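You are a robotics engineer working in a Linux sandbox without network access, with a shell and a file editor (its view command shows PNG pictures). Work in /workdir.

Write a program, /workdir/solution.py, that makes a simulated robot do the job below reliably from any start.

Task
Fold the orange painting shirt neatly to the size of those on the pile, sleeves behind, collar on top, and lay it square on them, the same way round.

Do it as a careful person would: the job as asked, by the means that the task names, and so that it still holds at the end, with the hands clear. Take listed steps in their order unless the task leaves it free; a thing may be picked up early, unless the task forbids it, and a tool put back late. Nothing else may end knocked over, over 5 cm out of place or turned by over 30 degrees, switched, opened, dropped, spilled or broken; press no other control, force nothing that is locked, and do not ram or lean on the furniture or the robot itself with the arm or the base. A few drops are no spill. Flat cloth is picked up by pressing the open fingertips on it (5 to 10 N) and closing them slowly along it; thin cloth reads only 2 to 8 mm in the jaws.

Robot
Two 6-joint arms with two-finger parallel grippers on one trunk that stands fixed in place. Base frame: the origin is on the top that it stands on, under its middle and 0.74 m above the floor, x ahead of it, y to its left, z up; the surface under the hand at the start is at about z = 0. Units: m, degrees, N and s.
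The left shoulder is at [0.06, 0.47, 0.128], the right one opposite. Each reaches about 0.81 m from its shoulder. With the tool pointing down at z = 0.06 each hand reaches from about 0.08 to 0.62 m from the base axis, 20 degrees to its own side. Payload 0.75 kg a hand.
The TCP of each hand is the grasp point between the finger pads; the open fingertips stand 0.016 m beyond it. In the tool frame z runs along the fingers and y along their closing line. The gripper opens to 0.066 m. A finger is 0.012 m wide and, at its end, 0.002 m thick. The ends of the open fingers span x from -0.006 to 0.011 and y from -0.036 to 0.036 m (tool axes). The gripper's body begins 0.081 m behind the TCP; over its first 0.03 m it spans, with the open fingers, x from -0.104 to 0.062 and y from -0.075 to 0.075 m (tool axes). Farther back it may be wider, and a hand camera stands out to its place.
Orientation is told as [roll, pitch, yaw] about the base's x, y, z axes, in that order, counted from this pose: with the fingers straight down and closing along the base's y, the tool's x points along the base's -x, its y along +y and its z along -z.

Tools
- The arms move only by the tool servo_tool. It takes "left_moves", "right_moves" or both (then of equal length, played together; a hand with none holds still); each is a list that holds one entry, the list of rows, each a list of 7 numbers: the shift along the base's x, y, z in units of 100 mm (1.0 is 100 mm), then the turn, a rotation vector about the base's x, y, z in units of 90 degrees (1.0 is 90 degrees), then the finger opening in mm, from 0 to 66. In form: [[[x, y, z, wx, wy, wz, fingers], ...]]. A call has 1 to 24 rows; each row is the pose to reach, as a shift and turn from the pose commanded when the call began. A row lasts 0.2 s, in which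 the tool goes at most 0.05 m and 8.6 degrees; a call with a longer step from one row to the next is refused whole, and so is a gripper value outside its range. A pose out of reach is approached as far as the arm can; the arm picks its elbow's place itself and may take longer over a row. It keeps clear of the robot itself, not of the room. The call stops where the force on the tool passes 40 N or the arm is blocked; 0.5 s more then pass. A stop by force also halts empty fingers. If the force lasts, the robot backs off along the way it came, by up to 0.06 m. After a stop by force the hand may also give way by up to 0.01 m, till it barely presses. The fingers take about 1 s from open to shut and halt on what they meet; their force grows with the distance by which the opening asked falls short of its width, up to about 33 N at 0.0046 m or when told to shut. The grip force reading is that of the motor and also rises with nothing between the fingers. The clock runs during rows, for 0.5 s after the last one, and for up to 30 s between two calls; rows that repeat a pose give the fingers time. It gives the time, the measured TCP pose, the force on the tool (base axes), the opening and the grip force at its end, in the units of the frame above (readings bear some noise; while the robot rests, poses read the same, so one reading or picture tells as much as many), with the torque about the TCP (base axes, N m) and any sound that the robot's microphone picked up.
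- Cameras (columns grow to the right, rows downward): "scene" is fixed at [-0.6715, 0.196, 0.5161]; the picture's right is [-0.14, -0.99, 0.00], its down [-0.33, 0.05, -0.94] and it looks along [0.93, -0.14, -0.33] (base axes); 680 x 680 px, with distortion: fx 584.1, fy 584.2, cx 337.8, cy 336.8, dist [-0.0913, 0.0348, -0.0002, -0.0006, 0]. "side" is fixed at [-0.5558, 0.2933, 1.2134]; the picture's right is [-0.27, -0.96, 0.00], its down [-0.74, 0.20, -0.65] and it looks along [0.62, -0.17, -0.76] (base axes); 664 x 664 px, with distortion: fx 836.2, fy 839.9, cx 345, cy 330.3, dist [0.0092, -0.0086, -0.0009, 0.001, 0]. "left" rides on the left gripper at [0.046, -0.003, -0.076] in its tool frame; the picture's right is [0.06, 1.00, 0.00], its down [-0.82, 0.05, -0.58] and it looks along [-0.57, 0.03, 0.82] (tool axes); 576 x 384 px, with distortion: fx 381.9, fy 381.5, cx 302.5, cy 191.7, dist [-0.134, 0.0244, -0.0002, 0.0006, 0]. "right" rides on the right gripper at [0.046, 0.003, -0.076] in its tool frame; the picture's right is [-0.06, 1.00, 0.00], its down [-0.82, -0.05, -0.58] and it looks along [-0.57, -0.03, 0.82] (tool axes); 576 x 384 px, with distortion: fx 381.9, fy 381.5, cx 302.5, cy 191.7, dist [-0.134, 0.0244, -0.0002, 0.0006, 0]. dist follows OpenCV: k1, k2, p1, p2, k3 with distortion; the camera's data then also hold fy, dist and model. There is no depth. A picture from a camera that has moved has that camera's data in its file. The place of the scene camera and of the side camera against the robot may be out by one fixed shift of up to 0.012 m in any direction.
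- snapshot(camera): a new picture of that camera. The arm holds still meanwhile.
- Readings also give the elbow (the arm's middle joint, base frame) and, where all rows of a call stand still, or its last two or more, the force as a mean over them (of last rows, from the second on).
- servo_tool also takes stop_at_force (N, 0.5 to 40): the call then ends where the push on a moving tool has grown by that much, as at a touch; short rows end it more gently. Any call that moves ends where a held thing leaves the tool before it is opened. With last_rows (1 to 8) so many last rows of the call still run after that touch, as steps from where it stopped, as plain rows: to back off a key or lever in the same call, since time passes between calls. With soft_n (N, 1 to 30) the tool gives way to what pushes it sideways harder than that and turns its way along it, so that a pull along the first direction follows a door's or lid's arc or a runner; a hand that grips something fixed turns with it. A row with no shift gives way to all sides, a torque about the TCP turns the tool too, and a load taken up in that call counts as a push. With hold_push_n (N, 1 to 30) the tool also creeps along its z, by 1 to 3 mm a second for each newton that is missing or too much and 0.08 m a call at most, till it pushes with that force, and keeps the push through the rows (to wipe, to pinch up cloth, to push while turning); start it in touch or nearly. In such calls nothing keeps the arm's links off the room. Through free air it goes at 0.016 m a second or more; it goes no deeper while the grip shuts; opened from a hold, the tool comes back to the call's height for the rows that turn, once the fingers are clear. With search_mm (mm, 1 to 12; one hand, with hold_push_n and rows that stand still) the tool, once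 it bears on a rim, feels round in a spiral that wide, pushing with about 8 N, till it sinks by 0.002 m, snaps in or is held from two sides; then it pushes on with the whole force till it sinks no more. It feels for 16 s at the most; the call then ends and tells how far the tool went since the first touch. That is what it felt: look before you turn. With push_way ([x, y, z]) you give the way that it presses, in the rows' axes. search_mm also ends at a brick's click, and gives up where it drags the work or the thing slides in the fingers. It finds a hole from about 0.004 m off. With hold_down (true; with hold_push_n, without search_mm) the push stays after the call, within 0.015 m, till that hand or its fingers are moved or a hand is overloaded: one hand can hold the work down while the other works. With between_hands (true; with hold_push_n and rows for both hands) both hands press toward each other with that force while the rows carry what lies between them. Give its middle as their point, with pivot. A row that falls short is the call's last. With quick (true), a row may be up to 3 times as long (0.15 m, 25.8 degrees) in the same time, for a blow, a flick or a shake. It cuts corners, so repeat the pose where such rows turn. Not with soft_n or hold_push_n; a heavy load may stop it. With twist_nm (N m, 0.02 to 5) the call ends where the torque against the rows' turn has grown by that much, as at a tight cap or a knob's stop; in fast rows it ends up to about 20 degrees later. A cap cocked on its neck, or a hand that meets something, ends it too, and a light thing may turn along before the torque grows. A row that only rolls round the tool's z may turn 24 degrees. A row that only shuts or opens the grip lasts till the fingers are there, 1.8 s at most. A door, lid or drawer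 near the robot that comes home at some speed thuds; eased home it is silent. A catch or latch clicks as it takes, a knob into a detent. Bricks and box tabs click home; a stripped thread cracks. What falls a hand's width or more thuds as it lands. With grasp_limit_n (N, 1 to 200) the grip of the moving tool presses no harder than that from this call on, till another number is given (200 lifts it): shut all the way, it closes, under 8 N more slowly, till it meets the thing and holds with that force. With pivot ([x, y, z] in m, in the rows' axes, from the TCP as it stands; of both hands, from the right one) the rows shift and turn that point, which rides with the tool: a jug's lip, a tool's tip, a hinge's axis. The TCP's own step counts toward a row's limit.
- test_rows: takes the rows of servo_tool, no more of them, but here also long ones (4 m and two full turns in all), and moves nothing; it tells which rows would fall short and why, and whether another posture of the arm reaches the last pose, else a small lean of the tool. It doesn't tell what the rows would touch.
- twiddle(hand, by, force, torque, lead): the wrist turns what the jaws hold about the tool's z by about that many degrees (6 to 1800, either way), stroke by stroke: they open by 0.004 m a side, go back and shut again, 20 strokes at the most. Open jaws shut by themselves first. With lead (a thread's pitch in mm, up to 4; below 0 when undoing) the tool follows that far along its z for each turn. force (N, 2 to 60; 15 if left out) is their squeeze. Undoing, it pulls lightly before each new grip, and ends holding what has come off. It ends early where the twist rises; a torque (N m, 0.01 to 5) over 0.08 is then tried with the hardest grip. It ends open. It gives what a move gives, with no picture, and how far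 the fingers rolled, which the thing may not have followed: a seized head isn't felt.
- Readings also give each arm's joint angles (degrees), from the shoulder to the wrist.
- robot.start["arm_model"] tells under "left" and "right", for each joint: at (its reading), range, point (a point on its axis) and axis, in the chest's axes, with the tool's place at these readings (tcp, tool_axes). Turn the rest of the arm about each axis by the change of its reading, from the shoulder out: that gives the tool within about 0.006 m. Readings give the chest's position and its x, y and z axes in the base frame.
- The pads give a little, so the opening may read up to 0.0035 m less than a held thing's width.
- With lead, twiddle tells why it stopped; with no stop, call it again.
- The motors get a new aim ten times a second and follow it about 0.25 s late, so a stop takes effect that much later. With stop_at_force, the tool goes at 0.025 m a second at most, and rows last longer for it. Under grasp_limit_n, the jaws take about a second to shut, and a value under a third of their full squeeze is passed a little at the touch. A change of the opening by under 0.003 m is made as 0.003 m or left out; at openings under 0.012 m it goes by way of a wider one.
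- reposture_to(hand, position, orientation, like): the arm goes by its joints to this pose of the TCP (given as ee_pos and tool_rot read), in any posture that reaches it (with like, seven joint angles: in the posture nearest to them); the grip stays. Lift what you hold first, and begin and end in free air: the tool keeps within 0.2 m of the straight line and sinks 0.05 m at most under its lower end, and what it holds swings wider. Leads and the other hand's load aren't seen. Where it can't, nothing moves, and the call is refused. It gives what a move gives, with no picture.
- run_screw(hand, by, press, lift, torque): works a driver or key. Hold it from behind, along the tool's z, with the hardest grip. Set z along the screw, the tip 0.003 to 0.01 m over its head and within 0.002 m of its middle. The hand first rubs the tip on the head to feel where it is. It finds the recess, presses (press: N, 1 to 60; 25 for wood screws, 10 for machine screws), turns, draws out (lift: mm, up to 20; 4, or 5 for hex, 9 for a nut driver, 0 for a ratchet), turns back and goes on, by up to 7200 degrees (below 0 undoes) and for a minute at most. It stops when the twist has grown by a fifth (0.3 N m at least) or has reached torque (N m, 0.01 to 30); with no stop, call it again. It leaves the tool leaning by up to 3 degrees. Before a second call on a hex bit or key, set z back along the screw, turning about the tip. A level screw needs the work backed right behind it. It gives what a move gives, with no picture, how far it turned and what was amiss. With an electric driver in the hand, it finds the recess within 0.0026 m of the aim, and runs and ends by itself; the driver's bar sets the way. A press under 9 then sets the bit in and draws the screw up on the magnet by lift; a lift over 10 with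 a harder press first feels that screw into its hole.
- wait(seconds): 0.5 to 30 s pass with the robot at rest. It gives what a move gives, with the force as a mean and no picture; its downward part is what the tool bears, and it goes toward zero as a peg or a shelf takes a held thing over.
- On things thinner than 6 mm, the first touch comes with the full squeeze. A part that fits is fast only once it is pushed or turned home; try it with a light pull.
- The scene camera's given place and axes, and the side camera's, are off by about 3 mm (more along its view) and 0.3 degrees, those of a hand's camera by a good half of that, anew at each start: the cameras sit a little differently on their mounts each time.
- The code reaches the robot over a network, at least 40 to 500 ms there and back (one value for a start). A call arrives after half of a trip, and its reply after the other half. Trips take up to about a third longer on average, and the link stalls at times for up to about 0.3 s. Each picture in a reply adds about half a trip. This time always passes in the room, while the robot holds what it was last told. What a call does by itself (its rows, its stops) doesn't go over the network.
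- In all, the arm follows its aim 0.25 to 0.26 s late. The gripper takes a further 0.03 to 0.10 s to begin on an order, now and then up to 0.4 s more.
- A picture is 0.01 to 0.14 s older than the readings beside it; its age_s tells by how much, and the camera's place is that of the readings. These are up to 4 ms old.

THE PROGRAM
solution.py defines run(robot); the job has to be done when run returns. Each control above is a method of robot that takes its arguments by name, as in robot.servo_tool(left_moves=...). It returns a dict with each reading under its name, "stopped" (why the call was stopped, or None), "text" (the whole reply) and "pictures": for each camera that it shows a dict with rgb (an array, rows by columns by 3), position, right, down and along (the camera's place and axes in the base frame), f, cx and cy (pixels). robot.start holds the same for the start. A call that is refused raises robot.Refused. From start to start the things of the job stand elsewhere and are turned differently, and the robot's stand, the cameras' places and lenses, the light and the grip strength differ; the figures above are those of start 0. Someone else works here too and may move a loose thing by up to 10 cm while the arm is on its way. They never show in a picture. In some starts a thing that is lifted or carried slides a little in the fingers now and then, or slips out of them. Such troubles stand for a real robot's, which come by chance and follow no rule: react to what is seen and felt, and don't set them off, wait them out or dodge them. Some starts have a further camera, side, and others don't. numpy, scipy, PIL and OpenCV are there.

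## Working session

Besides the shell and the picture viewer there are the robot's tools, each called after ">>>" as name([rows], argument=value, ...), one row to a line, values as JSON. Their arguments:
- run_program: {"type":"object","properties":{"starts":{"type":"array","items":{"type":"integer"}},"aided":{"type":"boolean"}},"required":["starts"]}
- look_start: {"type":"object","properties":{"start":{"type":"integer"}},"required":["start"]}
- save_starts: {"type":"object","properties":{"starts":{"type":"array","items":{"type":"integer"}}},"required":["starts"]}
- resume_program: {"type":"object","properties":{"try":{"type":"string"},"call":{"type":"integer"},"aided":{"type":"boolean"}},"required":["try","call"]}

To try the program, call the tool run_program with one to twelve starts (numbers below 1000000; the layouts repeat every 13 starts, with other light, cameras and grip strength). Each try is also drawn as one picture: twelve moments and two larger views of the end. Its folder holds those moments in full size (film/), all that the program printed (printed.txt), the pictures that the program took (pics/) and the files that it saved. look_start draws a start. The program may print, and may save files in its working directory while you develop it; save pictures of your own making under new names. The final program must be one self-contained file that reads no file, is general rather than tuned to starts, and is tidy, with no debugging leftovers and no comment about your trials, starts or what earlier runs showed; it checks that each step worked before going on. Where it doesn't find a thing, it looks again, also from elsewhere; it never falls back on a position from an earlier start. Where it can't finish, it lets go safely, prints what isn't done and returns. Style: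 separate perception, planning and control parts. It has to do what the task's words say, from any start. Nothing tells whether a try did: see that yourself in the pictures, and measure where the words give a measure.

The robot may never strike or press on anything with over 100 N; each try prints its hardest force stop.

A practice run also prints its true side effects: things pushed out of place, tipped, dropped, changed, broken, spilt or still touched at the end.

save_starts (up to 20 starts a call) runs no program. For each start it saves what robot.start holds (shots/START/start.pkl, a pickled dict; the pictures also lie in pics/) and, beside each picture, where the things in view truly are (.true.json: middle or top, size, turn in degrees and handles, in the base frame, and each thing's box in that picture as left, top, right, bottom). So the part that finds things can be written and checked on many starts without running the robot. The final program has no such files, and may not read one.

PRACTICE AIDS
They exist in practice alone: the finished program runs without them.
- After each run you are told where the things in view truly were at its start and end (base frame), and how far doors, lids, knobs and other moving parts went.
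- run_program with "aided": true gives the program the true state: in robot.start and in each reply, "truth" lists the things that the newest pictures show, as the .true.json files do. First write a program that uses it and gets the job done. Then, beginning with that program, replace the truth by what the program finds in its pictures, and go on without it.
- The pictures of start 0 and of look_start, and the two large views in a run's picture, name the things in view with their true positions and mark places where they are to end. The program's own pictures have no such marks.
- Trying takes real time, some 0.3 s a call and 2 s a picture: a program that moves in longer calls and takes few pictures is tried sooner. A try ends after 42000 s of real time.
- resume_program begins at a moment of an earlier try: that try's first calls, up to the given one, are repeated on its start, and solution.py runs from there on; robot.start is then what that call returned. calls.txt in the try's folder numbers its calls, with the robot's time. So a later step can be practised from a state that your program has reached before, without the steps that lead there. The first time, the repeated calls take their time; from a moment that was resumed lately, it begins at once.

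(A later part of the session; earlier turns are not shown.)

```bash
cd /workdir; cat src/14_shirt.py
```

```text
# ======================================================================================
# Perception: the shirt
# ======================================================================================

# The flat pattern: along from the middle of the hem toward the collar, and across.
HEM_CORNER, ARMPIT, CUFF_LOW, CUFF_TOP, SHOULDER_SEAM, COLLAR_TIP, NAPE = np.array(
    [[0, 0.155], [0.256, 0.157], [0.244, 0.197], [0.33, 0.251], [0.395, 0.136], [0.44, 0.052], [0.427, 0]])
HALF_PATTERN = np.array([HEM_CORNER, ARMPIT, CUFF_LOW, CUFF_TOP, SHOULDER_SEAM, [0.428, 0.064], COLLAR_TIP,
                         [0.429, 0.035]])
PATTERN = np.vstack([HALF_PATTERN, NAPE, HALF_PATTERN[::-1] * [1, -1]])
PATTERN_RIM = around(PATTERN, 0.02)
PATTERN_DEPTH = depth_inside(polygon_mask(PATTERN)) - CELL / 2
# The rounded edge of a fold lies this far inside the line about which the cloth is mirrored.
FOLD_LOSS = 0.006
# Freshly folded, the shirt is about this high, and its flower lies at this place of the pattern.
PACKET_HEIGHT, FLOWER = 0.036, np.array([0.27, 0])
# Its upper and lower halves are together this long; the rest goes into its round crease.
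BOTH_HALVES = 0.403
# The hands that carry the collar over the strip see its hem from this far back.
HEM_VIEW = 0.115


class Sight:
    """The shirt's silhouette on a level plane, each cell from the camera that sees it best."""

    def __init__(self, bench, height):
        self.bench, self.height = bench, height
        self.views = []
        self.rgb = np.zeros(MAP_SHAPE + (3,), np.uint8)
        self.quality = np.zeros(MAP_SHAPE)
        self.ground = (bench.on_table(MAP_XY) > 0.004) & (bench.clearance(MAP_XY) > 0.004)
        self.cloth = self.depth = self.outline = self.petals = self.unknown = self.leeway = self.rim = None

    def add(self, view):
        points = at_height(MAP_XY, self.height)
        rgb = view.sample(points)
        robot = morph(~(is_orange(rgb) | is_blue(rgb)) & (rgb.max(-1) < 88), cv2.MORPH_OPEN, 3)
        clear = (view.sample(points, clear_of_fingers(view)) == 255) & ~morph(robot, cv2.MORPH_DILATE, 3)
        quality = (clear & ~self.bench.pile.shadow(view, self.height)) * unit(view.position - points)[..., 2]
        better = (quality > np.maximum(self.quality, 0.5)) & self.ground
        self.rgb[better], self.quality[better] = rgb[better], quality[better]
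        self.views.append(view)
        self.trace_cloth()

    def trace_cloth(self):
        blue = is_blue(self.rgb)
        parts = blobs(morph(morph(is_orange(self.rgb) | blue, cv2.MORPH_CLOSE, 2), cv2.MORPH_OPEN, 1), 150)
        parts = [part for part in parts if blue[part].mean() < 0.5]
        if parts:
            self.cloth = ndimage.binary_fill_holes(parts[0])
            self.depth, self.outline = depth_inside(self.cloth), outline(self.cloth)
            self.petals = morph(blue, cv2.MORPH_OPEN, 2) & polygon_mask(hull(self.outline))
            self.unknown = ((self.quality == 0) | (depth_inside(self.petals) > -0.042)) & ~self.cloth
            may_hide = self.depth > np.where(self.bench.on_table(MAP_XY) > 0.004, -0.025, -0.1)
            self.leeway = depth_inside(self.cloth | (self.unknown & may_hide))
            rim = self.outline[::3]
            known = read_map(depth_inside(self.unknown), rim) < -0.006
            self.rim = rim[known] if known.sum() > 10 else rim

    def gaps(self):
        """The cells that have still to be looked at."""
        wanted = (self.quality < 0.8) & self.ground & (self.bench.clearance(MAP_XY) > 0.02)
        if self.cloth is not None:
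            wanted &= (self.depth > -0.012) & ((self.depth < 0.02) | (self.quality == 0))
        return morph(wanted, cv2.MORPH_OPEN, 2)

    def share(self):
        """The silhouette's area against that of the flat shirt."""
        return 0.0 if self.cloth is None else self.cloth.sum() / (PATTERN_DEPTH > -CELL / 2).sum()

    def shows_print(self):
        return self.petals.sum() > 120

    def corners(self):
        """The points of the outline that stick out: their indices, and how sharp they are (0.5 if square)."""
        window = disc(14).astype(np.float32)
        filled = cv2.filter2D(self.cloth.astype(np.float32), -1, window / window.sum())
        sharpness = ndimage.gaussian_filter1d(1 - 2 * read_map(filled, self.outline), 1.5, mode="wrap")
        peaks = (sharpness == ndimage.maximum_filter1d(sharpness, 21, mode="wrap")) & (sharpness > 0.08)
        peaks[np.argmax(sharpness)] = True
        return np.nonzero(peaks)[0], sharpness[peaks]

    def ranked_corners(self, merit):
        """The corners, those first that are sharp, clear of the pile and of high merit (a function of their places)."""
        indices, sharpness = self.corners()
        corners = self.outline[indices]
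        return corners[np.argsort(2 * (self.bench.pile.distance(corners) < 0.035) - merit(corners) - 0.06 * sharpness)]

    def stitches(self):
        """For each point of the outline, how clearly (0 to 1) the dark line of a hem runs along it."""
        rim = ndimage.gaussian_filter1d(self.outline, 2, axis=0, mode="wrap")
        inward = across(unit(ndimage.gaussian_filter1d(self.outline, 3, axis=0, order=1, mode="wrap")))
        points = rim[:, None] + np.linspace(0.006, 0.022, 17)[:, None] * inward[:, None]
        shade = ndimage.gaussian_filter1d(read_map(np.log(self.rgb[..., 0] + 5.0), points), 3, axis=0, mode="wrap")
        groove = np.minimum(shade[:, :-8], shade[:, 8:]) - shade[:, 4:-4]
        return np.clip((groove.max(1) - 0.02) / 0.05, 0, 1)

    def grip_at(self, corner):
        """Where to pinch a corner: a frame just inside it that heads out of the cloth."""
        middle = MAP_XY[self.cloth & (norm(MAP_XY - corner) < 0.03)].mean(0)
        free = MAP_XY[self.depth > 0.004]
        free = free[(self.bench.on_table(free) > 0.026) & (norm(free) > MAST_BERTH + 0.005)]
        return Frame(free[np.argmin(norm(free - middle))], bearing(corner - middle))

    def bite(self, point, outward, depth):
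        """The place on a line through the point that lies so deep inside the cloth's edge; farther in where the
        fingers would have no room at the edge."""
        line = point + np.arange(0.025, -0.1, -0.001)[:, None] * outward
        fit = (read_map(self.depth, line + depth * outward) > 0) & (self.bench.on_table(line) > 0.014 + depth)
        fit &= norm(line + 0.01 * outward) > MAST_BERTH - 0.017 + depth
        return line[np.argmax(fit)] if fit.any() else point

    def corner_near(self, expected, outward):
        """The point of the silhouette that stands for a corner expected there."""
        return self.outline[np.argmax((self.outline - expected) @ outward - 0.5 * norm(self.outline - expected))]


class Lie:
    """How the shirt lies: the pattern's frame, its stretch and shear, and the lines (frames that head out of
    the cloth) about which parts of it are folded over."""

    def __init__(self, frame, folds=(), strain=(0, 0, 0)):
        self.frame, self.folds, self.strain = frame, list(folds), np.asarray(strain, float)
        self.warp = np.array([[1 + strain[0], 0], [strain[2], 1 + strain[1]]])

    def place(self, pattern_points):
        """Where points of the pattern would lie without the folds."""
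        return self.frame.to_table(np.asarray(pattern_points) @ self.warp)

    def in_pattern(self, xy):
        return self.frame.to_local(xy) @ np.linalg.inv(self.warp)

    def flat_depth(self, xy):
        return read_map(PATTERN_DEPTH, self.in_pattern(xy))

    def depth(self, xy):
        """How far points lie inside the silhouette that the shirt has if it lies so."""
        depth = np.max([self.flat_depth(xy)] + [self.flat_depth(fold.mirror(xy)) for fold in self.folds], 0)
        for fold in self.folds:
            depth = np.minimum(depth, -fold.beyond(xy) - FOLD_LOSS)
        return depth

    def lack(self, sight, pattern_points=PATTERN_RIM):
        """How far points of the pattern fall outside the cloth that is seen."""
        xy = self.place(pattern_points)
        for fold in self.folds:
            beyond = fold.beyond(xy)
            xy = xy - (beyond + np.maximum(np.abs(beyond), FOLD_LOSS))[..., None] * fold.ahead
        return np.maximum(-read_map(sight.leeway, xy), 0)

    def misfit(self, sight, stride=1):
        """The mean distance between the two silhouettes."""
        return sum(np.minimum(np.abs(misses), 0.03).mean(-1)
                   for misses in (self.depth(sight.rim[::2 * stride]), self.lack(sight, PATTERN_RIM[::stride])))

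    def refined(self, sight):
        """The lie near this one that fits the silhouette best."""
        def varied(change):
            folds = [Frame(fold.to_table([shift, 0]), fold.angle + 4 * swing)
                     for fold, (shift, swing) in zip(self.folds, change[6:].reshape(-1, 2))]
            return Lie(Frame(self.frame.origin + change[:2], self.frame.angle + 4 * change[2]), folds, 4 * change[3:6])

        def residuals(change):
            lie = varied(change)
            misses = np.r_[lie.depth(sight.rim), lie.lack(sight)]
            return np.r_[misses / np.hypot(1, misses / 0.005) ** 0.7, [0.8, 0.8, 0.3] * lie.strain, 0.2 * change]

        start = np.r_[0, 0, 0, self.strain / 4, np.zeros(2 * len(self.folds))]
        return varied(least_squares(residuals, start, x_scale=0.01, max_nfev=30).x)


class Flank:
    """A guess at one side of the shirt: two corners of the outline as its hem corner and the top of its cuff.

    sign tells on which side of the pattern it lies; the doubt is small if the cloth between and beside the corners
    is shaped and stitched as a side seam and a sleeve are.
    """

    def __init__(self, sight, stitches, hem, cuff, sign, hem_sharpness):
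        def stray(anchor, pattern_anchor, *stations):
            line = np.concatenate([np.linspace(a, b, 8) for a, b in zip(stations, stations[1:])])
            points = Frame(anchor, angle + swings[:, None]).to_table((line - pattern_anchor) * [1, sign])
            return np.minimum(np.abs(read_map(sight.depth, points)), 0.03).mean(1)

        def stitched(index, first, last):
            return stitches.take(index + sign * np.arange(first, last), mode="wrap").mean()

        self.hem, self.cuff, self.sign = sight.outline[hem], sight.outline[cuff], sign
        chord, swings = (CUFF_TOP - HEM_CORNER) * [1, sign], np.radians(np.arange(-30, 31, 3))
        angle = bearing(self.cuff - self.hem) - bearing(chord)
        seam = stray(self.hem, HEM_CORNER, HEM_CORNER, ARMPIT - [0.04, 0]) + 0.01 * np.abs(swings)
        sleeve = (stray(self.cuff, CUFF_TOP, CUFF_TOP, CUFF_LOW, ARMPIT, ARMPIT - [0.04, 0])
                  + stray(self.cuff, CUFF_TOP, CUFF_TOP, SHOULDER_SEAM) + 0.02 * np.abs(swings))
        self.body = Frame(self.hem, angle + swings[np.argmin(seam)])
        self.sleeve = Frame(self.cuff, angle + swings[np.argmin(sleeve)])
        self.doubt = (seam.min() + sleeve.min() + 0.15 * abs(norm(self.cuff - self.hem) - 0.335)
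                      + 0.01 * (1 - stitched(cuff, 3, 33)) + 0.006 * stitched(cuff, -50, -5)
                      + 0.009 * stitched(hem, -90, -5) + 0.02 * max(0.4 - hem_sharpness, 0))


def find_flanks(sight):
    """All guesses at a side of the shirt, the likeliest first."""
    stitches, corners = sight.stitches(), list(zip(*sight.corners()))
    return sorted((Flank(sight, stitches, hem, cuff, sign, sharpness)
                   for (hem, sharpness), (cuff, _), sign in itertools.product(corners, corners, (1, -1))
                   if 0.24 < norm(sight.outline[hem] - sight.outline[cuff]) < 0.39), key=lambda flank: flank.doubt)


def fit_flat(sight):
    """The flat lie that explains the silhouette best."""
    angles = np.radians(np.arange(0, 360, 5))
    origins = Frame(MAP_XY[sight.cloth].mean(0), angles).to_table([-0.22, 0])
    misfits = Lie(Frame(origins[:, None], angles[:, None])).misfit(sight)
    return min((Lie(Frame(origins[i], angles[i])).refined(sight) for i in np.argsort(misfits)[:4]),
               key=lambda lie: lie.misfit(sight))


def is_flat(sight, lie, ease=0.0):
    """Whether the shirt's body lies as the pattern does, whatever the sleeves do; ease (m) widens the limits."""
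    lanes, lack = np.abs(PATTERN_RIM[:, 1]), lie.lack(sight)
    body, excess = lack[lanes < ARMPIT[1] + 0.003], np.maximum(-lie.depth(sight.rim), 0)
    return (body.mean() + excess.mean() < 0.004 + ease / 2 and max(body.max(), excess.max()) < 0.03 + 2 * ease
            and lack[lanes < (0.075 if lie.folds else 0.11)].max() < 0.015 + ease
            and np.abs(lie.strain).max() < 0.07 and lie.strain[:2].sum() > -0.065 - 5 * ease)


class Oblong:
    """The box round a silhouette with two straight sides. Its frame lies at its rear end and heads along its middle
    to the tips of the collar; the bulge tells how far anything sticks out at its sides or rear."""

    def __init__(self, sight, angle):
        self.sight, self.frame = sight, Frame(MAP_XY[sight.cloth].mean(0), angle)
        for _ in range(3):
            along = self.frame.beyond(sight.outline)
            stations = np.linspace(along.min() + 0.02, along.max() - 0.055, 61)
            apart = sight.bench.pile.distance(self.places(stations[:, None], np.linspace(-0.1, 0.1, 7))).min(1)
            stations = stations[apart >= min(0.025, np.percentile(apart, 75))]
            right, left = self.limits(stations, 1)
            self.width = np.median(left - right)
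            plain = np.argsort(np.abs(left - right - self.width))[:3 * len(stations) // 4]
            slope, offset = np.polyfit(stations[plain], (left + right)[plain] / 2, 1)
            self.frame = Frame(self.frame.to_table([0, offset]), self.frame.angle + np.arctan(slope))
        lanes = np.linspace(0.02, 0.08, 31) * [[1], [-1]]
        rear = np.percentile(self.limits(lanes[:, -10:])[0], 30)
        self.frame = Frame(self.frame.to_table([rear, 0]), self.frame.angle)
        front = self.limits(lanes)[1]
        self.tips = np.column_stack([front.max(1), lanes[[0, 1], front.argmax(1)]])
        self.length, self.collar_lane = self.tips.mean(0)
        local = self.frame.to_local(sight.outline)
        self.bulge = max(np.abs(local[:, 1]).max() - self.width / 2, -local[:, 0].min())

    def limits(self, offsets, axis=0):
        """Where the cloth begins and ends on lines that run along an axis of the frame, at these offsets from it."""
        steps = np.arange(-0.3, 0.5, 0.001)
        local = np.stack(np.broadcast_arrays(steps, np.asarray(offsets)[..., None]), -1)
        inside = read_map(self.sight.depth, self.frame.to_table(np.roll(local, axis, -1))) > 0
        return steps[inside.argmax(-1)], steps[::-1][inside[..., ::-1].argmax(-1)]

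    def lanes(self, station, inset):
        """Two offsets from the middle that lie so far inside the cloth's sides at a station."""
        return np.array(self.limits(station, 1)) + [inset, -inset]

    def places(self, stations, lanes):
        return self.frame.to_table(np.stack(np.broadcast_arrays(stations, lanes), -1))

    def corners(self):
        return box([0, -self.width / 2], [self.length, self.width / 2])


def find_hem(views, pile, expected):
    """The frame of a strip that lies about as expected, from pictures of its hem end; None if that is not clear."""
    xy = expected.to_table(lattice([-0.08, -0.17], [HEM_VIEW - 0.045, 0.17], CELL))
    cloth = np.any([is_orange(view.sample(at_height(xy, 0.008))) for view in views], 0) & (pile.distance(xy) > 0.01)
    cloth = morph(cloth, cv2.MORPH_OPEN, 2)
    lanes = np.nonzero(cloth[:-10].any(0))[0]
    if len(lanes) < 40:
        return None
    ends = expected.to_local(xy[cloth.argmax(0)[lanes], lanes])
    ends = ends[np.abs(ends[:, 0] - np.median(ends[:, 0])) < 0.025][6:-6]
    if len(ends) < 25:
        return None
    hem = Frame(expected.to_table(ends.mean(0)), expected.angle - np.arctan(np.polyfit(*ends.T[::-1], 1)[0]))
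    local = hem.to_local(xy[cloth])
    right, left = np.percentile(local[local[:, 0] < 0.03, 1], [1, 99])
    if abs(left - right - pile.width + 0.02) > 0.04 or abs(hem.angle - expected.angle) > 0.45:
        return None
    middle = hem.to_table([-CELL / 2, (left + right) / 2])
    swing = -expected.to_local(middle)[1] / pile.length
    return Frame(middle, (hem.angle + expected.angle + swing) / 2)


def neck_seam(view, chest, height):
    """How clearly the dark seam shows that runs round the front of the collar."""
    rays = np.arange(0.035, 0.095, 0.001)[:, None] * heading(np.radians(np.arange(100, 261)))[:, None]
    shade = np.log(view.sample(at_height(chest.to_table([0.165, 0] + rays), height))[..., 0] + 5.0)
    shade = cv2.GaussianBlur(shade, (0, 0), 0.6, sigmaY=1.5)
    grooves = np.clip(np.minimum(shade[:, :-6], shade[:, 6:]) - shade[:, 3:-3], -0.03, 0.1)
    best = grooves[0]
    for row in grooves[1:]:
        best = row + ndimage.grey_dilation(best, structure=[-0.04, 0, -0.04])
    return best.max() / len(grooves)


class Packet(Oblong):
    """The folded shirt, made from a strip that had its collar in a certain lane.

    The skew tells how far its upper half lies to the left of the lower one, the stray how far its collar ends from
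    where the chest says it should. Where the gap to the pile is too small to see the collar's tips, the chest stands
    in for them. Its handles are the places of its sides, right and left, at which a pinch takes the hem along.
    """

    def __init__(self, sight, chest, view, strip_lane):
        super().__init__(sight, chest.angle)
        self.chest, self.strip_lane, self.seam = chest, strip_lane, neck_seam(view, chest, PACKET_HEIGHT / 2)
        neckline = chest.to_table(np.vstack([COLLAR_TIP * [[1, 1], [1, -1]], NAPE]) - FLOWER)
        self.gap = sight.bench.pile.distance(neckline).min()
        expected = self.frame.to_local(neckline[:2])
        if self.gap < 0.02:
            self.tips, self.length = expected, expected[:, 0].mean()
        self.collar_lane = (self.tips[:, 1].mean() + expected[:, 1].mean()) / 2
        strays = np.abs(self.tips - expected)[:, 0]
        self.stray = max(strays.mean(), strays.max() - 0.008, -read_map(sight.leeway, neckline[2]))
        self.skew = 2 * (self.collar_lane + strip_lane)
        station = min(BOTH_HALVES - self.length - 0.02, self.length - 0.065)
        self.handles = np.array([[station, lane] for lane in self.limits(station, 1)])

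    def is_sound(self, pile, ease):
        """Whether it is neat, apart from how its halves lie on each other."""
        return (-0.021 - ease < self.width - pile.width < 0.021 + ease + abs(self.skew) / 4
                and self.bulge < 0.012 + ease and self.stray < 0.018 + ease
                and abs(self.frame.to_local(self.chest.origin)[1]) < 0.014 + 2 * ease)

    def is_square(self, pile, ease):
        return (-0.015 - ease < self.length - pile.length < 0.016 + ease and abs(self.skew) < 0.026 + 2 * ease
                and abs(self.collar_lane) < 0.016 + ease)

    def follow(self, chest):
        """Take the packet to lie where its chest is seen now."""
        self.frame = Frame(chest.to_table(self.chest.to_local(self.frame.origin)),
                           self.frame.angle + chest.angle - self.chest.angle)
        self.chest = chest


def overhang(view, pile):
    """How far cloth reaches beyond the pile's edges."""
    cloth = morph(is_orange(view.sample(at_height(MAP_XY, pile.height + PACKET_HEIGHT / 2))), cv2.MORPH_OPEN, 1)
    return pile.distance(outline(blobs(cloth, 1)[0])).max()
```

```bash
cd /workdir; cat src/27_folds.py
```

```text
# ======================================================================================
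# Planning: folding the shirt and stacking it
# ======================================================================================

WIPE = 0.03
CORNER_INSET = 0.024
# Several layers are pinched this much farther in than one: at the shoulders, and at the sides of the folded shirt.
SHOULDER_BITE, PACKET_BITE = 0.01, 0.016
# How far from its shoulder a hand can pinch with its fingers upright, lay cloth down and carry it.
PINCH_REACH, LAY_REACH, CARRY_REACH = 0.62, 0.77, 0.775
# The lower half slides on by this much while the upper one is laid on it.
HEM_SLIDE = 0.022
# The hands tip the folded shirt up by this angle as they carry it, so that its collar does not droop and roll under.
NOSE_UP = 0.7
# The shoulders are pinched this far beside the middle of the collar.
SHOULDER_LANE = 0.068


def side_fold(lie, sign, width):
    """The line about which one side is folded in. The strip tapers, so that its hem end hides under the chest."""
    ends = lie.place((np.array([[0, -0.007], [0.42, -0.003]]) + [0, width / 2 + FOLD_LOSS]) * [1, sign])
    return Frame(ends.mean(0), bearing(ends[1] - ends[0]) + sign * np.pi / 2)


def plan_side_fold(bench, room, sight, bite, lie, sign, fold):
    """Both hands carry a sleeve and a hem corner over a fold line, low enough to leave the rest of the cloth lying."""
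    grips = np.array([sight.bite(grip, fold.ahead, bite) for grip in side_grips(sight, lie, sign)])
    reach, landing = fold.beyond(grips) - [0.004, 0.001], np.array([0.018, 0.014])
    arc = ((0, 0, 0, 3), (0.5, 0.5, 0.014, 1), (1, 0.8, 0.012, 1), (1.5, 0.5, landing + 0.004, 1), (2, 0, landing, 3))
    waypoints = [waypoint(at_height(grips - (travel * reach)[:, None] * fold.ahead, rise * reach + lift),
                          fold.angle + np.pi / 2, firmness) for travel, rise, lift, firmness in arc]
    outcome = np.where(fold.beyond(lie.place(PATTERN))[:, None] > 0, fold.origin, lie.place(PATTERN))
    return Move(room, [bench.folder, bench.stacker], waypoints, outcome, fold.ahead, wipe=-WIPE * fold.ahead)


def plan_lengthwise(room, frame, stages, outward, wipe, outcome, **manner):
    """Both hands pinch an end of the cloth side by side and go through stages: their two places in the frame, a shift
    along it and a height."""
    firmness = np.r_[3, np.ones(len(stages) - 2), 3]
    waypoints = [waypoint(at_height(frame.to_table(places + [shift, 0]), height), frame.angle + np.pi / 2, firm)
                 for (places, shift, height), firm in zip(stages, firmness)]
    toe = 0.2 + 3 * max(0.13 - np.ptp(stages[0][0][:, 1]), 0)
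    return cheapest(lambda *hands: Move(room, hands, waypoints, frame.to_table(outcome), outward * frame.ahead,
                                        wipe=wipe * frame.ahead, tilts=(toe, 0), **manner),
                    (HANDS, HANDS[::-1]), lambda move: 16 * (1 + move.axes_at(move.pinch)[:, 2, 2]).sum())


def stations_within(hand, strip, lanes, reach):
    """The stations of the strip at which a hand has one of the lanes within this reach."""
    stations = np.arange(-0.4, 0.7, 0.002)
    spans = norm(strip.places(stations[:, None], lanes) - SHOULDER[hand][:2]).min(1)
    return stations[spans <= max(reach, spans.min())]


def shoulder_grips(oblong, bite):
    """Where to pinch the shoulders beside the collar, and how far the collar's tips reach beyond that."""
    lanes = oblong.collar_lane + SHOULDER_LANE * np.array([1, -1])
    edges = np.maximum(oblong.limits(lanes)[1], oblong.tips[:, 0] - 0.016)
    grips = np.column_stack([edges - bite - SHOULDER_BITE, lanes])
    return grips, oblong.length - grips[:, 0].mean()


def closing_stages(pile, places, lead, hem):
    """The stages that bring the collar, which leads the hands so far, over a hem at that station and lay it down."""
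    end = hem - HEM_SLIDE - (2 * (pile.length - 0.003) - BOTH_HALVES - lead)
    return [(places, hem + HEM_VIEW, 0.128), (places, end + 0.07, 0.118), (places, end, 0.02)]


def plan_towing(bench, room, strip, bite):
    """Draw the strip by its hem, over the pile if need be, until both hands can reach its collar."""
    lanes = strip.lanes(0.02, CORNER_INSET)
    grips = np.column_stack([strip.limits(lanes)[0] + bite, lanes])
    tow = np.clip(strip.length - 0.008 - stations_within(bench.stacker, strip, lanes, PINCH_REACH).max(),
                  0.05, -stations_within(bench.folder, strip, lanes, LAY_REACH).min())
    landing = bench.pile.height + 0.026 if bench.pile.distance(strip.places(-tow, lanes)).min() < 0.06 else LOW
    stages = [(grips, 0, 0), (grips, 0.01, 0.08), (grips, 0.03 - tow, 0.09), (grips, -tow, landing)]
    return plan_lengthwise(room, strip.frame, stages, -1, -0.02, strip.corners() - [tow, 0])


def plan_half_fold(bench, room, strip, bite):
    """Draw the strip off the pile by its shoulders, then fold them over its hem, which brings the chest on top."""
    grips, lead = shoulder_grips(strip, bite)
    abreast, lanes = grips - [grips[:, 0].mean(), 0], grips[:, 1]
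    stations = np.arange(-0.1, strip.length, 0.002)
    crowded = bench.pile.distance(strip.places(stations[:, None], np.linspace(-0.07, 0.07, 5))).min(1) < 0.03
    clear, trail = stations[crowded].max(initial=stations[0]) + 0.105, BOTH_HALVES - 0.032 - lead

    def plan(reach):
        farthest = stations_within(bench.stacker, strip, lanes, reach).max()
        # Lifting the shoulders higher draws the strip on as well, where the reach runs out.
        gain = np.clip(clear + trail - farthest, 0, 0.055)
        turn_back, height = min(clear + trail - gain, farthest), 0.12 + 1.4 * gain
        hem = turn_back + gain - trail
        stages = [(grips, 0, 0), (grips, 0.044, 0.06), *[(abreast, turn_back, height)] * 2,
                  *closing_stages(bench.pile, abreast * [-1, 1], lead, hem)]
        outcome = box([hem - 0.085, -strip.width / 2], [hem + 0.15, strip.width / 2])
        return plan_lengthwise(room, strip.frame, stages, 1, -WIPE, outcome, opening=bite + 0.024,
                               hem=Frame(strip.places(hem, 0), strip.frame.angle))

    return first_possible(plan, zip(CARRY_REACH - np.arange(0, 0.08, 0.02)), 4)


def can_refold(packet):
    """Whether the fingers can take the folded shirt's shoulders without its hem or the pile."""
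    return packet.gap > 0.008 and 2 * packet.length - BOTH_HALVES > 0.04


def plan_refolding(bench, room, packet, bite):
    """Peel the upper half of the folded shirt back by its shoulders and lay it down again, true and to length."""
    hem = Frame(packet.places(BOTH_HALVES - packet.length, -packet.skew / 2), packet.frame.angle + np.pi)
    grips, lead = shoulder_grips(packet, bite)
    grips = hem.to_local(packet.frame.to_table(grips))
    abreast = np.outer(packet.strip_lane + SHOULDER_LANE * np.array([-1, 1]), [0, 1])
    stages = [(grips, 0, 0), (grips, 0.085, 0.118), *closing_stages(bench.pile, abreast, lead, 0)]
    outcome = hem.to_local(packet.frame.to_table(packet.corners()))
    return plan_lengthwise(room, hem, stages, -1, -WIPE, outcome, opening=bite + 0.024, hem=hem)


def place_on_pile(pile, packet):
    """The frame in which the folded shirt lies square on the pile."""
    return Frame(pile.frame.to_table([(pile.length - packet.length) / 2 - pile.tail, 0]), pile.frame.angle)


def plan_carrying(bench, room, packet, bite):
    """Both hands take the folded shirt by its sides and lay it on the pile, rear end first. They end by sinking
    straight down, so that the drooping collar is not pushed along."""
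    source, target = packet.frame, place_on_pile(bench.pile, packet)
    signs = np.sign(bench.side * target.ahead[0]) * np.array([1, -1])
    held = packet.handles[(signs > 0).astype(int)] - np.outer(signs, [0, bite + PACKET_BITE]) - [2 * (bite - BITE), 0]
    grips, ends = source.to_table(held), target.to_table(held)
    curve = held[0, 0] * np.array([[1.07, 1.25], [0.88, 0.94], [0.47, 0.7], [0.23, 0.5], [0.07, 0.31], [0, 0.125]])
    laying = np.array([at_height(ends - lag * target.ahead, bench.pile.height + rise) for lag, rise in curve])
    before, after = wrap(bearing(np.array([grips[0] - grips[1], ends[0] - ends[1]])) - bench.side * np.pi / 2)
    waypoints = lift_and_lay(at_height(grips, 0.004), source.angle, after - before, laying, 0.5,
                             ((0.05, 0.4), (0.15, 0.9), (0.45, 1), (0.75, 1)))

    def plan(opening, wipe, toe, shift, pitch):
        tilts = [[(toe, pitch - NOSE_UP)] * 2, [(0.4 + shift, pitch), (0.4 - shift, pitch)]]
        return Move(room, [bench.folder, bench.stacker], waypoints, target.to_table(packet.corners()),
                    np.outer(signs, across(source.ahead)), opening, parting=0.026, tilts=tilts,
                    wipe=wipe * np.outer(signs, across(target.ahead)), thickness=0.0055)

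    def flaw(move):
        turned = turn_between(move.axes_at(move.pinch), move.axes_at(move.release - 1))
        return ((turned + [0, NOSE_UP, 0]) ** 2 @ [0.5, 4, 10]).sum()

    def best_tilted(opening, wipe):
        return cheapest(plan, itertools.product([opening], [wipe], (0.4, 0.2), (0, 0.3), (0.55, 0.35, 0.15)), flaw)

    return first_possible(best_tilted, ((0.06, 0.02), (0.06, 0.01), (0.046, 0.01), (0.046, 0)), 4)
```

```bash
cd /workdir; cat src/40_job.py
```

```text
# ======================================================================================
# The job: look, act and check, step by step
# ======================================================================================

MOST_ATTEMPTS, MOST_MOVES = 20, 60


class Job:
    def __init__(self, robot):
        self.arms = Arms(robot)
        self.bench = None
        self.cameras = {hand: self.arms.view(hand) for hand in HANDS}
        self.lookouts = {hand: Lookouts(view, self.arms.room) for hand, view in self.cameras.items()}
        self.sight = self.expected = None
        self.moves = self.misses = 0
        self.stacked = False

    def ease(self):
        """By how much (m) the checks' own margins are given up as the work drags on."""
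        return 0.004 * np.clip((self.moves - 12) / 24, 0, 1)

    def bite(self):
        """How far inside its edge the cloth is pinched: farther after a miss."""
        return BITE + 0.005 * min(self.misses, 2)

    def view_of(self, points, used, hands=HANDS):
        """A picture of as many of the points as one camera can see, from another posture than those used."""
        points = points.reshape(-1, 3)
        points = points[::len(points) // 300 + 1]
        offers = {hand: self.lookouts[hand].best(points, self.arms.posture[hand], used.get(hand, [])) for hand in hands}
        hand = max(offers, key=lambda hand: offers[hand][0])
        used.setdefault(hand, []).append(offers[hand][1])
        with contextlib.suppress(Trouble):
            self.arms.take_up({hand: offers[hand][1]})
        return self.arms.view(hand)

    def search_pile(self):
        used = {}
        for spot in ([0.22, 0.25], [0.22, 0.25], [0.1, 0.2], [0.35, 0.3], [0.3, 0.1], [0.35, 0.45]):
            for hand in HANDS:
                area = np.multiply(spot, [1, SIDE[hand]]) + lattice([-0.2, -0.17], [0.2, 0.17], 0.03)
                pile = find_pile([self.view_of(at_height(area, 0), used, [hand])], USUAL_PILE_HEIGHT)
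                if pile:
                    return pile
        raise Trouble("the pile of folded shirts was not found")

    def calibrate(self):
        """Find the errors of the arms' readings on the pile's print; gives the views taken and the print's place."""
        for seed in range(4):
            flower = at_height(self.search_pile().frame.origin, USUAL_PILE_HEIGHT)
            postures = [calibration_postures(self.cameras[hand], flower, self.arms.room, seed) for hand in HANDS]
            views = []
            for pair in zip(*postures):
                self.arms.take_up(dict(zip(HANDS, pair)))
                views += [self.arms.view(hand) for hand in HANDS]
            errors, flower, agreeing = fit_joint_errors(views, flower)
            if all(sum(view.hand == hand for view in agreeing) >= 6 - (seed > 0) for hand in HANDS):
                self.arms.set_errors(errors)
                return agreeing, flower
        raise Trouble("the views of the pile do not agree")

    def settle_in(self):
        """Get to know the arms, the pile and the table."""
        views, flower = self.calibrate()
        for x, hand in itertools.product((-0.1, 0.5), HANDS):
            area = np.array([x, 0.2 * SIDE[hand]]) + lattice([-0.18, -0.08], [0.18, 0.08], 0.02)
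            views.append(self.view_of(at_height(area, 0), {}, [hand]))
        self.bench = Bench(find_pile(views, flower[2], flower[:2]) or self.search_pile(), find_table_ends(views))
        self.arms.room = Room(*self.bench.walls, self.bench.pile)
        self.expected = box([0.05, 0], [0.35, 0.35 * self.bench.side])

    def chest_on(self, corners, height, near):
        """The chest of the folded shirt that lies about there, or None; and the view that shows it."""
        used, depth = {}, depth_inside(polygon_mask(corners))
        for margin in (0.025, 0.08, 0.14):
            view = self.view_of(at_height(MAP_XY[depth > -margin], height), used, [self.bench.stacker])
            chest = find_chest(view, height, near)
            if chest:
                break
        return chest, view

    def check_pile(self):
        """Look whether the pile has moved. False if its top is not to be seen."""
        pile = self.bench.pile
        chest, _ = self.chest_on(pile.corners(), pile.height, pile.frame.origin)
        pile.frame = chest or pile.frame
        return chest is not None

    def survey(self, height):
        """Take pictures until the whole silhouette of the shirt is known, or the whole table is seen."""
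        self.sight, used = Sight(self.bench, height), {}
        wanted = (depth_inside(polygon_mask(hull(self.expected))) > -0.02) & self.sight.ground
        for _ in range(7):
            self.sight.add(self.view_of(at_height(MAP_XY[wanted if wanted.any() else self.sight.ground], height), used))
            wanted = self.sight.gaps()
            if wanted.sum() < 25:
                break
        if self.sight.cloth is not None:
            self.expected = self.sight.outline
        return self.sight

    def look(self, height=0.008):
        if self.survey(height).share() < 0.1:
            raise Trouble("the shirt is not where it was left")
        return self.sight

    def take_hold(self, move):
        """Pinch the cloth where a move begins. False if that failed, which leaves the cloth as it lay."""
        try:
            self.arms.approach(move)
        except Trouble:
            self.let_go()
            return False
        self.arms.pinch(move, 9 if self.misses else 7)
        if all(self.arms.holds(hand, move.thickness * 0.88 ** self.misses) for hand in move.hands):
            return True
        self.arms.back_out(move)
        return False

    def act(self, move):
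        """Carry out a move; False if the hands got no hold."""
        if move is None:
            raise Trouble("the shirt is out of reach")
        self.moves += 1
        if not self.take_hold(move):
            self.misses += 1
            return False
        if move.hem:
            self.arms.follow(move, np.r_[move.pinch + 1:move.pause + 1], 0)
            hem = find_hem([self.arms.view(hand) for hand in HANDS], self.bench.pile, move.hem)
            if hem:
                first_possible(move.aim_at, [[hem]], 1)
        try:
            self.arms.finish(move)
        except Trouble:
            if any(self.arms.opening[hand] == 0 for hand in move.hands):
                raise
            self.let_go()
        self.expected, self.misses, self.arms.room.caution = move.outcome, 0, 0.0
        return True

    def insist(self, plan):
        """Carry out what plan makes of the newest sight of the shirt, looking again after a missed pinch."""
        for _ in range(3):
            if self.act(plan(self.sight, self.bite())):
                return
            self.look(self.sight.height)
        raise Trouble("the fingers got no hold on the cloth")

    def set_down(self, hand):
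        """Lift what one hand holds high, lest it slide off the table, and lower it on the table's free half."""
        def by_way_of(height, share):
            if self.arms.holds(hand):
                self.arms.lead(hand, [at_height(spot * [1, share], height), at_height(spot, 0.05)])

        spot = np.array([0.22, self.bench.side * (0.26 if hand == self.bench.folder else 0.14)])
        with contextlib.suppress(Trouble):
            self.arms.go({OTHER[hand]: PARKED})
        first_possible(by_way_of, itertools.product((0.52, 0.42, 0.3), (0.3, 0.7)), 6)

    def let_go(self):
        """Put down what the hands still hold, and lift them clear."""
        arms, bench = self.arms, self.bench
        holding = [hand for hand in HANDS if arms.holds(hand)]
        for hand in sorted(HANDS, key=lambda hand: (hand in holding, bool(bench) and hand == bench.folder)):
            if hand in holding and arms.opening[OTHER[hand]] > 0 and arms.tip(hand)[2] > 0.05:
                self.set_down(hand)
            try:
                arms.open([hand], max(arms.opening[hand], 30))
                if arms.tip(hand)[2] < 0.12:
                    arms.lead(hand, [at_height(arms.tip(hand), 0.13)])
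            except Trouble:
                arms.drop(hand)

    def spread(self):
        """Work the shirt open until it lies flat on its front; gives how it lies."""
        unfolding = Unfolding(self.bench, self.arms.room, self.moves)
        while self.moves < MOST_MOVES:
            covered = self.stacked or not self.check_pile()
            sight, self.stacked = self.survey(0.004), False
            if covered and sight.share() < 0.1:
                self.stacked = not self.act(plan_clearing(self.bench, self.arms.room)) and self.misses < 3
                continue
            if sight.cloth is None:
                raise Trouble("the shirt was not found")
            lie = fit_flat(sight)
            if is_flat(sight, lie, self.ease()) and not sight.shows_print():
                return lie
            stage, move = unfolding.choose(sight, self.bite(), lie, self.misses // 2)
            if self.act(move):
                unfolding.note(stage, move)
        raise Trouble("the shirt would not lie flat")

    def fold_sides(self, lie):
        """Fold both sides with their sleeves onto the back; gives the heading of the strip that this makes."""
        bench = self.bench
        for sign in np.sign(lie.frame.ahead[1]) * np.array([-1, 1]):
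            fold = side_fold(lie, sign, bench.pile.width)
            self.insist(lambda sight, bite: plan_side_fold(bench, self.arms.room, sight, bite, lie, sign, fold))
            lie = Lie(lie.frame, lie.folds + [fold], lie.strain).refined(self.look()).refined(self.sight)
            if not is_flat(self.sight, lie, 0.007 + self.ease()):
                raise Trouble("a side did not stay folded in")
        strip = Oblong(self.sight, lie.frame.angle)
        if abs(strip.width - bench.pile.width + 0.004) > 0.019 + self.ease() or strip.bulge > 0.02:
            raise Trouble("the sides are not folded to the pile's width")
        return strip.frame.angle

    def fold_in_half(self, angle):
        """Fold the collar end of the strip over its hem; gives the lane that the collar had in the strip."""
        bench, room = self.bench, self.arms.room
        self.check_pile()
        self.insist(lambda sight, bite: plan_towing(bench, room, Oblong(sight, angle), bite))
        strip = Oblong(self.look(), angle)
        if abs(strip.width - bench.pile.width) > 0.03 or abs(wrap(strip.frame.angle - angle)) > 0.25:
            raise Trouble("the sides came open")
        self.insist(lambda sight, bite: plan_half_fold(bench, room, Oblong(sight, angle), bite))
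        return strip.collar_lane

    def square_up(self, strip_lane):
        """Inspect the folded shirt on the table and set its upper half right if need be; gives the packet."""
        pile = self.bench.pile
        for attempt in range(3):
            self.check_pile()
            rim = hull(self.look(PACKET_HEIGHT / 2).outline)
            chest, view = self.chest_on(rim, PACKET_HEIGHT, rim[np.argmax(pile.distance(rim))])
            packet = chest and Packet(self.sight, chest, view, strip_lane)
            if not (packet and packet.is_sound(pile, self.ease())):
                break
            last = attempt == 2 or not can_refold(packet)
            if packet.is_square(pile, self.ease() + 0.003 * last):
                return packet
            if last:
                break
            self.act(plan_refolding(self.bench, self.arms.room, packet, self.bite()))
        raise Trouble("the shirt is not folded like the others")

    def carry(self, packet):
        """Lay the folded shirt on the pile, looking for it again after a missed pinch."""
        for _ in range(3):
            move = plan_carrying(self.bench, self.arms.room, packet, self.bite())
            self.stacked = move is not None
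            if self.act(move):
                return
            self.stacked = False
            chest, _ = self.chest_on(packet.frame.to_table(packet.corners()), PACKET_HEIGHT, packet.chest.origin)
            if chest is None:
                break
            packet.follow(chest)
        raise Trouble("the fingers got no hold on the folded shirt")

    def stack(self, strip_lane):
        """Lay the folded shirt on the pile and see that it lies neat and square on it."""
        pile, packet = self.bench.pile, self.square_up(strip_lane)
        self.carry(packet)
        chest, view = self.chest_on(pile.corners(), pile.height + PACKET_HEIGHT, pile.frame.origin)
        if chest is None or neck_seam(view, chest, pile.height + PACKET_HEIGHT / 2) < 0.58 * packet.seam:
            raise Trouble("its chest and collar do not show on the pile")
        packet.follow(chest)
        target, middle = place_on_pile(pile, packet), [packet.length / 2, 0]
        shift = np.abs(target.to_local(packet.frame.to_table(middle)) - middle).max()
        if max(overhang(view, pile), shift, 0.11 * abs(wrap(packet.frame.angle - target.angle))) > 0.016 + self.ease():
            raise Trouble("the shirt does not lie square on the pile")


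def run(robot):
    job = Job(robot)
    for _ in range(MOST_ATTEMPTS):
        try:
            if job.bench is None:
                job.settle_in()
            job.stack(job.fold_in_half(job.fold_sides(job.spread())))
            fault = None
        except (Trouble, ValueError, IndexError) as trouble:
            fault = trouble
            job.let_go()
        if fault is None or job.moves >= MOST_MOVES:
            break
    with contextlib.suppress(Trouble):
        job.arms.take_up({})
    print(f"Not done: the shirt is not folded and on the pile, as {fault}." if fault else "The shirt lies on the pile.")
```

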